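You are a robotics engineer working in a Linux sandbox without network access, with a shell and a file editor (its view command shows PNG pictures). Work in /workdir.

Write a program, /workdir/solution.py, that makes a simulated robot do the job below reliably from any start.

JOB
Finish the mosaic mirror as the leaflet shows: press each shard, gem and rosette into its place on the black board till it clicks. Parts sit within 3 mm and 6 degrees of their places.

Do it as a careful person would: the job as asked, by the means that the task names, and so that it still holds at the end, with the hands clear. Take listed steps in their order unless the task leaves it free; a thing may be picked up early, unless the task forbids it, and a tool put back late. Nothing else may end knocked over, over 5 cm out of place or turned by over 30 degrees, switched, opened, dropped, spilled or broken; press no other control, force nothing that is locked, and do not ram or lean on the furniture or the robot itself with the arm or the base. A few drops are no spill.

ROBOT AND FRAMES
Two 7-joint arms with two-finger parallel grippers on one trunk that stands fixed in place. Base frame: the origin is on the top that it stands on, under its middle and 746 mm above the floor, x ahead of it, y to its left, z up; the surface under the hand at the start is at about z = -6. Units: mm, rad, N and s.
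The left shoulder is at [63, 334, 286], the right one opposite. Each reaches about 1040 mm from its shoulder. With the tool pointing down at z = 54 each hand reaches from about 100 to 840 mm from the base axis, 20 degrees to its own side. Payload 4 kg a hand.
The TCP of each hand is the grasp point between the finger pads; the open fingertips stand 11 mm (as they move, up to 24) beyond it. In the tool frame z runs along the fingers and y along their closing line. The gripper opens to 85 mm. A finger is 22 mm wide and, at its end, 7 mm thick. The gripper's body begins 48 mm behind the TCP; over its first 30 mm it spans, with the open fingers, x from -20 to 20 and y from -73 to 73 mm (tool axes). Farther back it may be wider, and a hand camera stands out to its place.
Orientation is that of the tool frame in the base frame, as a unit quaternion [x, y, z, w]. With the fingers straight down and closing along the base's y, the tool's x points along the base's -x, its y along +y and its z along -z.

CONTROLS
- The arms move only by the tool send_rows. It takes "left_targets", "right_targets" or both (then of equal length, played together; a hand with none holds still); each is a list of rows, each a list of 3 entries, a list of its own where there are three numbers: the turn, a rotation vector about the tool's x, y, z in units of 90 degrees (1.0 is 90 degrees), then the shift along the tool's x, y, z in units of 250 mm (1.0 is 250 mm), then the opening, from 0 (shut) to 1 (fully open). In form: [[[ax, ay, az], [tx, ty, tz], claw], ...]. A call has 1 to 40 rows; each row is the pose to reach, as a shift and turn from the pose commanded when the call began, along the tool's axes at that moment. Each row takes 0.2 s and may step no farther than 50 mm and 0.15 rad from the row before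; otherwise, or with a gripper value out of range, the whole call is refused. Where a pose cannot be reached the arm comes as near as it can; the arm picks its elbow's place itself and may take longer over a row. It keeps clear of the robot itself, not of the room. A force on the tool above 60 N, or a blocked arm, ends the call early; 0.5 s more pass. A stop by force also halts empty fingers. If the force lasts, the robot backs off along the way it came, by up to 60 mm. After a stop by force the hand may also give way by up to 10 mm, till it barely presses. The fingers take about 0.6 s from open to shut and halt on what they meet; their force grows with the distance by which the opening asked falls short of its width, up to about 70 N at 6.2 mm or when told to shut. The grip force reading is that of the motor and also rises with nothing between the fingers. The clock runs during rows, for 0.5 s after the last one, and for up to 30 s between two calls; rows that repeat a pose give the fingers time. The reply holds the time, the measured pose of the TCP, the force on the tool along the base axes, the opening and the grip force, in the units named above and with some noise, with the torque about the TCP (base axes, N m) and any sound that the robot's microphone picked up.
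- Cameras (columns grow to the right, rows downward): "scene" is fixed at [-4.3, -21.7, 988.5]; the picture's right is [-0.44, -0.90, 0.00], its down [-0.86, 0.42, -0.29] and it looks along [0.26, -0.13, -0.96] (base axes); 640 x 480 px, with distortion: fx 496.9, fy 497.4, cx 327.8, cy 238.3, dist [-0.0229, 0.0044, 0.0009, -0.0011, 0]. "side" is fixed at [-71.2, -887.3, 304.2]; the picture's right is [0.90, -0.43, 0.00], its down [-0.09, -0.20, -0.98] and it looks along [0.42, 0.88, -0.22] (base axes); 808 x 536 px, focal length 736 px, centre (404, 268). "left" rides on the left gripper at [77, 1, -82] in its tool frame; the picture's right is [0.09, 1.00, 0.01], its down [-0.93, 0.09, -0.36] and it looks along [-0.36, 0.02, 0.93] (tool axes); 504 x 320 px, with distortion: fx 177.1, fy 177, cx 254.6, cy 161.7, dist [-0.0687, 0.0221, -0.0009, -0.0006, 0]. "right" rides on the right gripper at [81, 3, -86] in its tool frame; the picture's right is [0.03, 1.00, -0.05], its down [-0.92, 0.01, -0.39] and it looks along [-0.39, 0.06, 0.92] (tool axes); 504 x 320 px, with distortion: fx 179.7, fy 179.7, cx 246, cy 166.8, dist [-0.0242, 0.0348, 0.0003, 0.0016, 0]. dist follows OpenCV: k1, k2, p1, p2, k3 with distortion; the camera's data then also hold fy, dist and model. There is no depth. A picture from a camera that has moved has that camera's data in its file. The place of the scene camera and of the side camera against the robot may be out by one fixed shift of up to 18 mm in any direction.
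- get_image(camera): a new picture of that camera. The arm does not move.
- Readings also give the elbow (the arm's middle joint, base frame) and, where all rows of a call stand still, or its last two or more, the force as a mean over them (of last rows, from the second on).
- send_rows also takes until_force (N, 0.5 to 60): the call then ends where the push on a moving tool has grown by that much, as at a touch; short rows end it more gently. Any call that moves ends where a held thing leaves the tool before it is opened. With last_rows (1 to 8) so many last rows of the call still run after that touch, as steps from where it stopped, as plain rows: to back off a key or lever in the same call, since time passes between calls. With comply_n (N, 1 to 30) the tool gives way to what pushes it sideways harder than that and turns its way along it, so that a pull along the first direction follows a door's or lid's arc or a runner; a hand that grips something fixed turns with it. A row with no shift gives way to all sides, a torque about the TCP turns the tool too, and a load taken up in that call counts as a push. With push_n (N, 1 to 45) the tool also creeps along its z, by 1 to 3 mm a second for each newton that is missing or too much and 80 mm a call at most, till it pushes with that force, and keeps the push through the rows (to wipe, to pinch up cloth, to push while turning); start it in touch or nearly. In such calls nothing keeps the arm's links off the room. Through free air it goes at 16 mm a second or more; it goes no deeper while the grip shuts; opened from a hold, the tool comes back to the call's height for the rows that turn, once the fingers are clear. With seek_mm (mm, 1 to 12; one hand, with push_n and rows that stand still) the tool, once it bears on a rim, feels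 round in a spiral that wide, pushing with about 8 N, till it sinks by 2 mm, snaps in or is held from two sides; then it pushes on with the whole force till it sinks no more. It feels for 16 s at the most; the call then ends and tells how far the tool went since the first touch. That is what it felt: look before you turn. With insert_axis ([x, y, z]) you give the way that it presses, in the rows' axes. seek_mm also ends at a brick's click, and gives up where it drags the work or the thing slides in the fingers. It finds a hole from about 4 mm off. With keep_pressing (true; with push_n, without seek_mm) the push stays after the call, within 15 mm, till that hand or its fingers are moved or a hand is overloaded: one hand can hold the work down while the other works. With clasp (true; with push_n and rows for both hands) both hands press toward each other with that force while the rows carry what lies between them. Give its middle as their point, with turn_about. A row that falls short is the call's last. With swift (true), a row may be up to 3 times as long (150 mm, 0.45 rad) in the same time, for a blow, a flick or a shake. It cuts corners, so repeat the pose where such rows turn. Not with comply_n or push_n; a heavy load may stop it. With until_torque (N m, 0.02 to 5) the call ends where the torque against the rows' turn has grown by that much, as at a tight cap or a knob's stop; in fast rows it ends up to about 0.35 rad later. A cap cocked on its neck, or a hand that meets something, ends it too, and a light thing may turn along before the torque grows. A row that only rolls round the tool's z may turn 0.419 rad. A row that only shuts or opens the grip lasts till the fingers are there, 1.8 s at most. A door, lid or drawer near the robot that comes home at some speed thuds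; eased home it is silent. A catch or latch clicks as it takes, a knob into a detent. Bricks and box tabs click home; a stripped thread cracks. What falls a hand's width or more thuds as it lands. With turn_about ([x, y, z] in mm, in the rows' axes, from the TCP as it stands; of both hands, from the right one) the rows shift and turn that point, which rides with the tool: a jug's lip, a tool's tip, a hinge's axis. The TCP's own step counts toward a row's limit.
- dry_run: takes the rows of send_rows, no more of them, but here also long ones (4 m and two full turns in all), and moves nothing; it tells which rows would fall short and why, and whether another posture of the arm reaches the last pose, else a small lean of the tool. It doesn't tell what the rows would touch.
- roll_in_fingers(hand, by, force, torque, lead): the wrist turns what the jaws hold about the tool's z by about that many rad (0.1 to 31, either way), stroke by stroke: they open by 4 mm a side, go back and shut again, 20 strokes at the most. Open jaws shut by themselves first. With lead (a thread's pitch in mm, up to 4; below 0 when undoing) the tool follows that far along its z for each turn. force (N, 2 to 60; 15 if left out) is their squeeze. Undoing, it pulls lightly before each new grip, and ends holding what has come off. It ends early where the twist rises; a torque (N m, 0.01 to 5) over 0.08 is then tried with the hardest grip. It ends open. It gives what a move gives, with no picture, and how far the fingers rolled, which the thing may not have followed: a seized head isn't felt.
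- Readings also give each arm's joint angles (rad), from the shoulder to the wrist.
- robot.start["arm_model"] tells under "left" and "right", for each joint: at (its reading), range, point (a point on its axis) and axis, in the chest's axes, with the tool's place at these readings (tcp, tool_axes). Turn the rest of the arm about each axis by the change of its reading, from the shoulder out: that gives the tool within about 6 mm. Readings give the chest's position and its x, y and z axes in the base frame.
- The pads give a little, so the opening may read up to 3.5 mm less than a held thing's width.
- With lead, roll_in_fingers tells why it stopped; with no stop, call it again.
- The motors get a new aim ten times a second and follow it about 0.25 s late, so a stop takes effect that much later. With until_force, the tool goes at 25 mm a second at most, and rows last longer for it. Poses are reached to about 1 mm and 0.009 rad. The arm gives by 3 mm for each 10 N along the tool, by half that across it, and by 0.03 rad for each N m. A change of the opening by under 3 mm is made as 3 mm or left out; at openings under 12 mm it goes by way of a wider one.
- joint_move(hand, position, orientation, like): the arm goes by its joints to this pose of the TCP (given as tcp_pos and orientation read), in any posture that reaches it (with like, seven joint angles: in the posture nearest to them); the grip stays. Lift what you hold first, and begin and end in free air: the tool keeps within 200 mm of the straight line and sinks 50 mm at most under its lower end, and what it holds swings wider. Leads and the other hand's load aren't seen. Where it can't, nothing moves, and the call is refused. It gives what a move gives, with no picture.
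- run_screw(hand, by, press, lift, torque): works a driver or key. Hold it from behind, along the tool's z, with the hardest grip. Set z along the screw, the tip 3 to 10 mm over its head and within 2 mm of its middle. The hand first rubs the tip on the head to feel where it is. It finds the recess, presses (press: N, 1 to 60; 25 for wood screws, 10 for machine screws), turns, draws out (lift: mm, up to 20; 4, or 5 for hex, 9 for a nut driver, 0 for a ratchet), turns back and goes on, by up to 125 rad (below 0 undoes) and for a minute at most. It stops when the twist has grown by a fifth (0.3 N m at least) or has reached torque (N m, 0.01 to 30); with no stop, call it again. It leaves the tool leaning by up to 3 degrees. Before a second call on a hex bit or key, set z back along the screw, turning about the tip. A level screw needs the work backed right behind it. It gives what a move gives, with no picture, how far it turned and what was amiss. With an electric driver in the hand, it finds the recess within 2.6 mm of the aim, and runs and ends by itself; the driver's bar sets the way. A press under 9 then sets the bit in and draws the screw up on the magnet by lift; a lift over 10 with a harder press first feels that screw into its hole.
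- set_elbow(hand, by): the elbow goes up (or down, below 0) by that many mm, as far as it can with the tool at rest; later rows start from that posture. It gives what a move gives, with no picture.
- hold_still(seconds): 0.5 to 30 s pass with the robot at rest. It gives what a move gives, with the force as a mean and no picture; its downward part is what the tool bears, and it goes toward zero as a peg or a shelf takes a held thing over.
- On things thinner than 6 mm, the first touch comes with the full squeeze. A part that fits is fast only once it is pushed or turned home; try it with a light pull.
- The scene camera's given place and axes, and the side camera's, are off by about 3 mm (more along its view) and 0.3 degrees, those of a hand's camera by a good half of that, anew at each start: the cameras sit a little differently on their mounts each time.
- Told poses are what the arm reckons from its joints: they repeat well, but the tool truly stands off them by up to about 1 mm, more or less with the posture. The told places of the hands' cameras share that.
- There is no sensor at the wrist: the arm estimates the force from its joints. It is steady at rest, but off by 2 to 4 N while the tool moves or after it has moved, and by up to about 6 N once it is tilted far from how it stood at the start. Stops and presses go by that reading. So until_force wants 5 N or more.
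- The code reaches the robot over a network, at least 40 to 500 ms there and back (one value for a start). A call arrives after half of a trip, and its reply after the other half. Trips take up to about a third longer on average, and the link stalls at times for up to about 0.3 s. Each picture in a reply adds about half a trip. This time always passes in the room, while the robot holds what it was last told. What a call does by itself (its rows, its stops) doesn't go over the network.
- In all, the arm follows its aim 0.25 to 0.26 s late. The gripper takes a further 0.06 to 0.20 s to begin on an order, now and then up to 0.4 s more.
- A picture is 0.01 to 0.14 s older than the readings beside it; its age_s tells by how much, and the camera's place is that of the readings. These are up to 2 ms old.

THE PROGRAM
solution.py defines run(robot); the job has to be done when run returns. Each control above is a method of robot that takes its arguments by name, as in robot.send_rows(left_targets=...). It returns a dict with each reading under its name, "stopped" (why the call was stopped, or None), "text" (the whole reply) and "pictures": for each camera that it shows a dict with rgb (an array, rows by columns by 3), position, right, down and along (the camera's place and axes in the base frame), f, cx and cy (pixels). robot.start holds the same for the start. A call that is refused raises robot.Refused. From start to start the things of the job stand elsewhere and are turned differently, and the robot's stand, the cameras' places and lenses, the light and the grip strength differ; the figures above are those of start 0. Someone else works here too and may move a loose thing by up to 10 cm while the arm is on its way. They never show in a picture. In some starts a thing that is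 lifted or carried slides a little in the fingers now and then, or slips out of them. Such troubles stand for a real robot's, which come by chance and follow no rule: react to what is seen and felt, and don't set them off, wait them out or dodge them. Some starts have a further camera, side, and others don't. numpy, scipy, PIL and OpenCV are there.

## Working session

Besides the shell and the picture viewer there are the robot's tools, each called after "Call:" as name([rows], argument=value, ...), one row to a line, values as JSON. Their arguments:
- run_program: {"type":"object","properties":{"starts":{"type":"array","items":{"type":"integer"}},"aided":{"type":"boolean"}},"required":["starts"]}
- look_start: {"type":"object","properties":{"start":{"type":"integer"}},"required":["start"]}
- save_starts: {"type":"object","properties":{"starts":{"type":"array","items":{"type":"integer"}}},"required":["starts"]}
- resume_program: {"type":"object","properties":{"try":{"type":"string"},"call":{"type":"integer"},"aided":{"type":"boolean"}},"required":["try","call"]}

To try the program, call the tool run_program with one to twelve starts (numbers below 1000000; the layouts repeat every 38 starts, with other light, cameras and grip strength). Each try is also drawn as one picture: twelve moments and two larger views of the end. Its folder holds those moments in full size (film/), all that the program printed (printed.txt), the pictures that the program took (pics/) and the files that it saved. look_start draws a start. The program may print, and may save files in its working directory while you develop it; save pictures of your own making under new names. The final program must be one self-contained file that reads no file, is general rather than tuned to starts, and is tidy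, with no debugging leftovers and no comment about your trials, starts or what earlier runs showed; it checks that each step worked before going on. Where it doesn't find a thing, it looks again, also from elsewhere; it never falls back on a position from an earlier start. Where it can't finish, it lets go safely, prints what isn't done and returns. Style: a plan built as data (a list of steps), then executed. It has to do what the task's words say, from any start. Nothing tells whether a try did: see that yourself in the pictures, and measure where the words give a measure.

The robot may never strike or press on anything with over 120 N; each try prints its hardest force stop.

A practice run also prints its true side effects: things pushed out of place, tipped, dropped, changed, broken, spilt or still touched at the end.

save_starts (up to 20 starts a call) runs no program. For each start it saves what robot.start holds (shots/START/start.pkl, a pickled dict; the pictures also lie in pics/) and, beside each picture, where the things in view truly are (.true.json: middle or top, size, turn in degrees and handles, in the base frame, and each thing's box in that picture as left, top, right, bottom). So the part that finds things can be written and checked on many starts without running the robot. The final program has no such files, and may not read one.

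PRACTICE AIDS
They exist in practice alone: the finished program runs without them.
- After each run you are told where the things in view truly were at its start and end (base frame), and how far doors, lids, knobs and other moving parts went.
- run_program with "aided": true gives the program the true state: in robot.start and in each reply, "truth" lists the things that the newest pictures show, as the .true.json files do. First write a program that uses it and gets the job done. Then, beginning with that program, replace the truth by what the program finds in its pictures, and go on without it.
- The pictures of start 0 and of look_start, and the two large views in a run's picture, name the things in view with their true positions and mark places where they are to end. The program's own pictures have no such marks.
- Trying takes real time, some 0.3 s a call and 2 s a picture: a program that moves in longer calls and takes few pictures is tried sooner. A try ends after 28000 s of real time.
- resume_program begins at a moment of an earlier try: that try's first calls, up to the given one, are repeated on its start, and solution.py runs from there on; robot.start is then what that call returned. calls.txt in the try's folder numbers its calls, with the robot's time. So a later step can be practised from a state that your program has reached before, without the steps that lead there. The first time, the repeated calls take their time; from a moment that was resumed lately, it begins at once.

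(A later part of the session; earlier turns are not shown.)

View /tmp/ends_0.png

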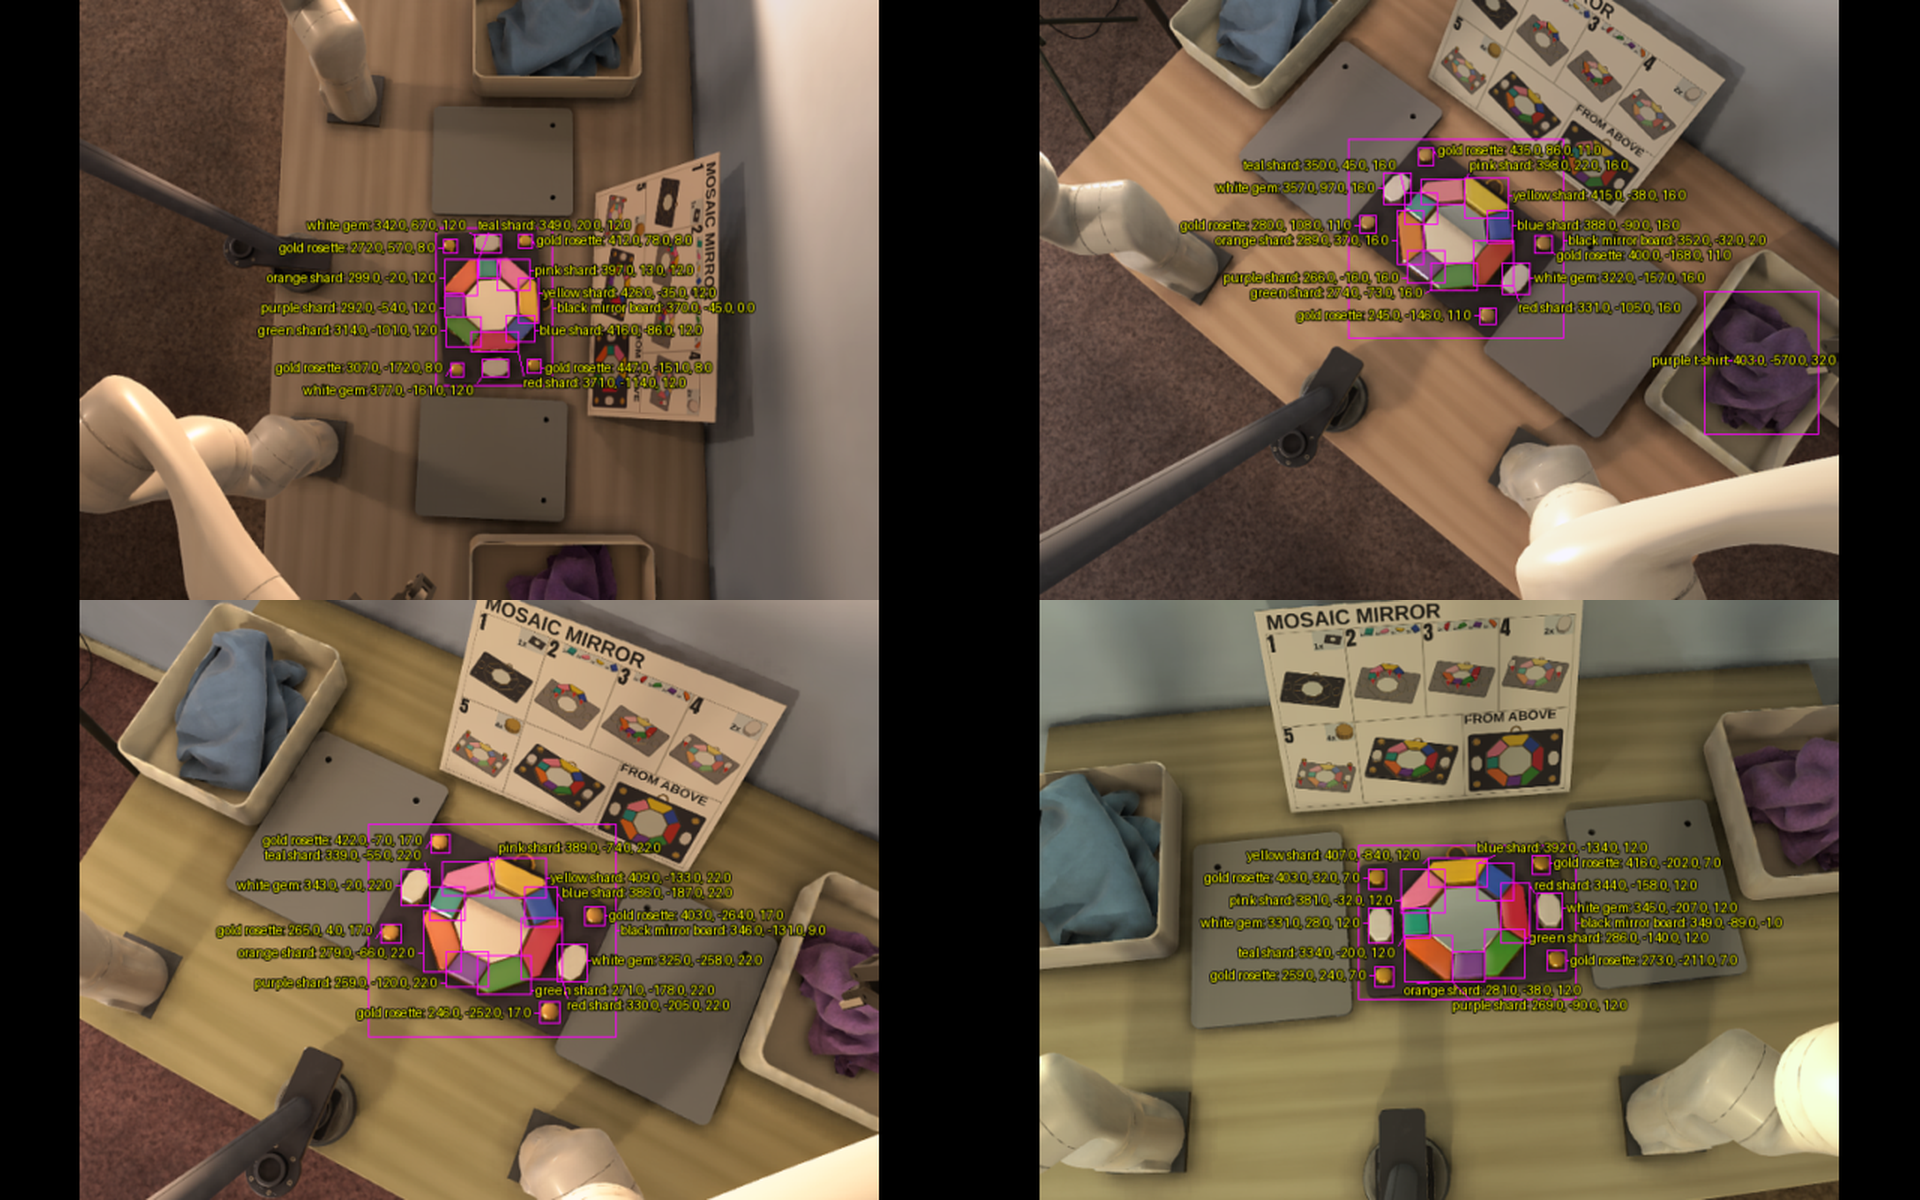

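View /tmp/ends_1.png

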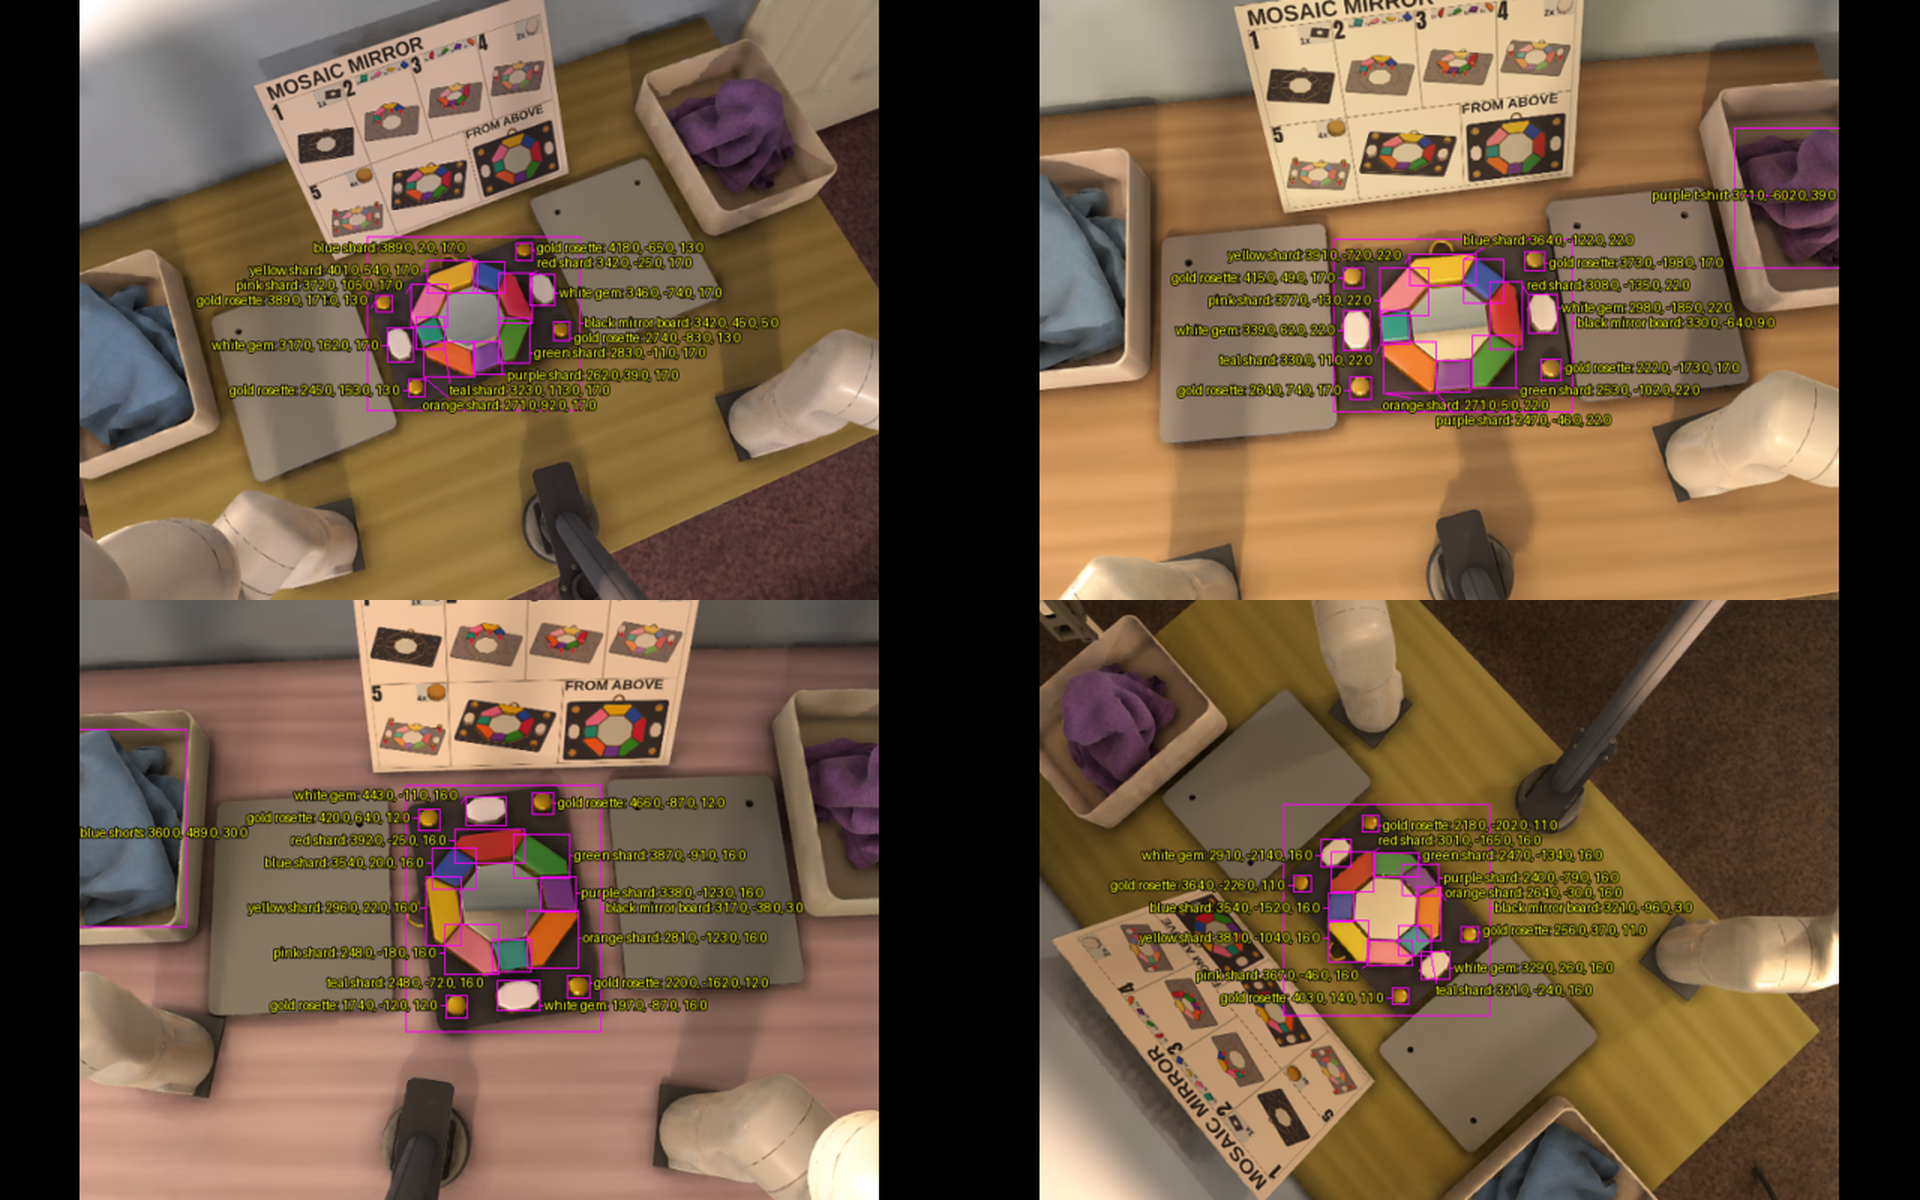

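View /tmp/ends_2.png

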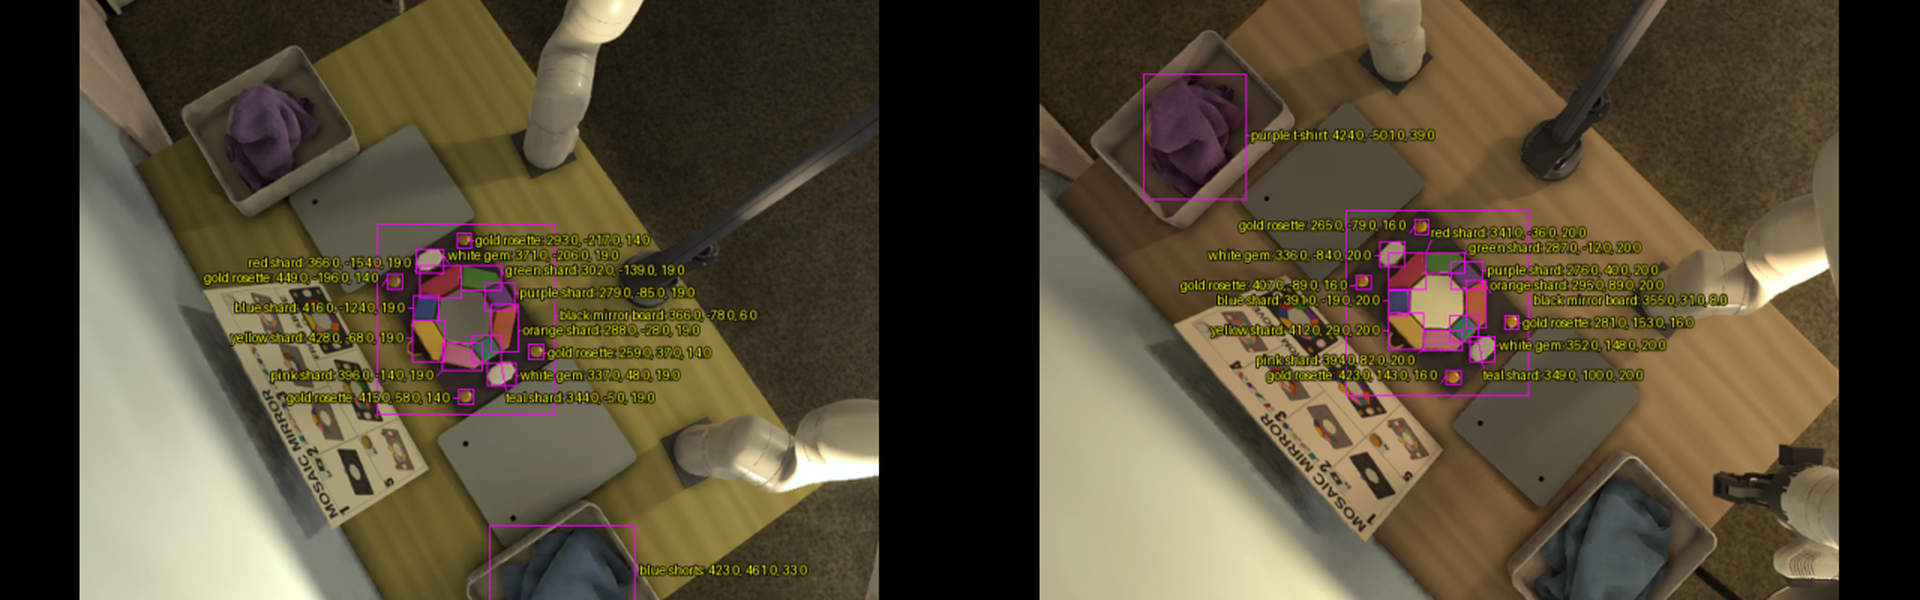

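```bash
cd /workdir && sed -n 1,75p solution.py | cut -c1-170; cat > /tmp/meas.py <<'E'
import numpy as np
# board, teal, pink, yellow, blue, red, green, purple, orange, gem(teal side), gem(red side), rosettes (pink, blue, green, orange corner)
D={
906157:[(337,-15),(341,58),(386,33),(397,-27),(367,-74),(312,-84),(259,-50),(256,6),(282,55),(352,108),(299,-134),(426,92),(373,-150),(225,-117),(278,124)],
133010:[(318,-80),(310,-14),(354,-29),(374,-81),(355,-128),(307,-146),(254,-124),(242,-74),(258,-26),(311,32),(304,-192),(380,30),(372,-195),(235,-190),(243,35)],
162325:[(370,-45),(349,20),(397,13),(426,-35),(416,-86),(371,-114),(314,-101),(292,-54),(299,-2),(342,67),(377,-161),(412,78),(447,-151),(307,-172),(272,57)],
302035:[(352,-32),(350,45),(398,22),(415,-38),(388,-90),(331,-105),(274,-73),(266,-16),(289,37),(357,97),(322,-157),(435,86),(400,-168),(245,-146),(280,108)],
582923:[(346,-131),(339,-55),(389,-74),(409,-133),(386,-187),(330,-205),(271,-178),(259,-120),(279,-66),(343,-2),(325,-258),(422,-7),(403,-264),(246,-252),(265,4)],
708836:[(349,-89),(334,-20),(381,-32),(407,-84),(392,-134),(344,-158),(286,-140),(269,-90),(281,-38),(331,28),(345,-207),(403,32),(416,-202),(273,-211),(259,24)],
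735428:[(342,45),(323,113),(372,105),(401,54),(389,2),(342,-25),(283,-11),(262,39),(271,92),(317,162),(346,-74),(389,171),(418,-65),(274,-83),(245,153)],
779294:[(330,-64),(330,11),(377,-13),(391,-72),(364,-122),(308,-135),(253,-102),(247,-46),(271,5),(339,62),(298,-185),(415,49),(373,-198),(222,-173),(264,74)],
914957:[(317,-38),(248,-72),(248,-18),(296,22),(354,20),(392,-25),(387,-91),(338,-123),(281,-123),(197,-87),(443,-11),(174,-12),(420,64),(466,-87),(220,-162)],
918828:[(321,-96),(321,-24),(367,-46),(381,-104),(354,-152),(301,-165),(247,-134),(240,-79),(264,-30),(329,26),(291,-214),(403,14),(364,-226),(218,-202),(256,37)],
959068:[(366,-78),(344,-5),(396,-14),(428,-68),(416,-124),(366,-154),(302,-139),(279,-85),(288,-28),(337,48),(371,-206),(415,58),(449,-196),(293,-217),(259,37)],
963339:[(355,31),(349,100),(394,82),(412,29),(391,-19),(341,-36),(287,-12),(276,40),(295,89),(352,148),(336,-84),(423,143),(407,-89),(265,-79),(281,153)]}
Z={k:np.array([complex(*p) for p in v]) for k,v in D.items()}
def fit(m,z):
    A=np.c_[m,np.ones(len(m))]; c=np.linalg.lstsq(A,z,rcond=None)[0]; return c,z-A@c
m=Z[708836]-Z[708836][9:].mean()
for _ in range(3):
    m=np.mean([(z-fit(m,z)[0][1])/fit(m,z)[0][0] for z in Z.values()],0)
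u=(m[9]-m[10]); m=m/(u/abs(u))*1j
print(np.round(m,1))
for k,z in Z.items(): print(k,'worst %.1f mm'%abs(fit(m,z)[1]).max())
E
python /tmp/meas.py
```

```text
"""Finishes the mosaic mirror: finds the board and the parts, then presses each part home in the leaflet's order.

Lengths are in mm and angles in rad. A pose is a 4 x 4 matrix. A solid is a convex body, given by its planes:
rows [nx, ny, nz, d] with n . x + d <= 0 inside.
"""
import heapq
import itertools
import re
from collections import Counter
from contextlib import suppress
from dataclasses import dataclass, field, replace

import cv2
import numpy as np
from scipy.optimize import linear_sum_assignment, linprog
from scipy.spatial.transform import Rotation

# ---------------------------------------------------------------- the kit, at its nominal size

# The board's frame lies on its face, in the middle of the mirror, with y toward the hanger.
SHARDS = {
    "yellow": [(-21.8, 55.9), (21.6, 55.9), (43.3, 86.7), (38.1, 91.9), (-38.1, 91.9), (-46.6, 83.3)],
    "blue": [(24.7, 54.4), (54.1, 24.9), (78.7, 51.2), (45.7, 84.2)],
    "red": [(55.9, 21.9), (55.9, -21.7), (84.6, -45.3), (91.9, -38.1), (91.9, 38.1), (81.1, 48.9)],
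    "green": [(54.3, -24.8), (24.0, -55.1), (19.9, -91.9), (38.1, -91.9), (82.2, -47.7)],
    "purple": [(20.5, -55.9), (-21.1, -55.9), (-28.4, -91.9), (16.5, -91.9)],
    "orange": [(-24.3, -54.8), (-55.0, -24.1), (-91.9, -23.8), (-91.9, -38.1), (-38.1, -91.9), (-31.8, -91.9)],
    "teal": [(-55.9, -20.7), (-55.9, 20.5), (-91.9, 15.7), (-91.9, -20.4)],
    "pink": [(-55.1, 24.0), (-24.8, 54.2), (-49.0, 80.9), (-91.9, 38.1), (-91.9, 19.1)],
}
GEM = [(-11.6, -17), (11.6, -17), (25.2, -8.7), (25.2, 8.7), (11.6, 17), (-11.6, 17), (-25.2, 8.7), (-25.2, -8.7)]
ROSETTE_PROFILE = [(11.8, 0.0), (12.7, 1.0), (12.7, 10.0), (11.0, 12.8), (6.5, 14.5)]
ROSETTE_TILTS = (0.0, 0.77, np.pi / 2, np.pi)  # out of a hole: on its pin, on pin and rim, on its side, on its face
PETALS, PIN_RADIUS, PIN_LENGTH = 12, 3.7, 8.4
PART_HEIGHT, BEVEL, CHAMFER, CLICK_TRAVEL = 16.0, 1.8, 2.0, 2.5
BOARD_SIZE = (306.0, 208.0, 14.0)
TRAY_SIZE = (292.0, 233.3, 12.4)
MIRROR_APOTHEM, MIRROR_HEIGHT = 55.2, 4.9
RING_APOTHEM, RIM_HEIGHT, RIM_GAP = 93.6, 3.5, 1.7
GEM_X, HOLE_X, HOLE_Y, HOLE_RADIUS = 126.0, 126.0, 77.0, 4.4
HUES = {"red": 0, "orange": 26, "yellow": 56, "green": 112, "teal": 180, "blue": 232, "purple": 270,
        "pink": 340, "rosette": 44}


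# ---------------------------------------------------------------- geometry

def pose_of(rotation, position):
    pose = np.eye(4)
    pose[:3, :3], pose[:3, 3] = rotation, position
    return pose


def shift(x=0.0, y=0.0, z=0.0):
    return pose_of(np.eye(3), (x, y, z))


def turn(x=0.0, y=0.0, z=0.0):
    """The pose that turns by this rotation vector."""
    return pose_of(cv2.Rodrigues(np.array([x, y, z], float))[0], 0.0)


def twist(motion):
    """The pose for a shift and a rotation vector."""
    return shift(*motion[:3]) @ turn(*motion[3:])


def untwist(pose):
    return np.concatenate([pose[:3, 3], Rotation.from_matrix(pose[:3, :3]).as_rotvec()])


def inverse(pose):
    return pose_of(pose[:3, :3].T, -pose[:3, :3].T @ pose[:3, 3])


def moved(pose, points):
[ 11. -1.000e-01j   0. +6.900e+01j  46.8+5.460e+01j  69.1+1.600e+00j
  51.2-4.830e+01j   1.8-6.900e+01j -54.3-4.760e+01j -68.8+3.800e+00j
 -53.8+5.450e+01j   0.1+1.176e+02j   0.1-1.175e+02j  72.2+1.176e+02j
  71.8-1.177e+02j -72. -1.174e+02j -71.6+1.177e+02j]
906157 worst 0.6 mm
133010 worst 0.6 mm
162325 worst 0.5 mm
302035 worst 0.6 mm
582923 worst 0.6 mm
708836 worst 0.7 mm
735428 worst 0.6 mm
779294 worst 0.5 mm
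914957 worst 0.6 mm
918828 worst 0.5 mm
959068 worst 0.6 mm
963339 worst 0.6 mm
```

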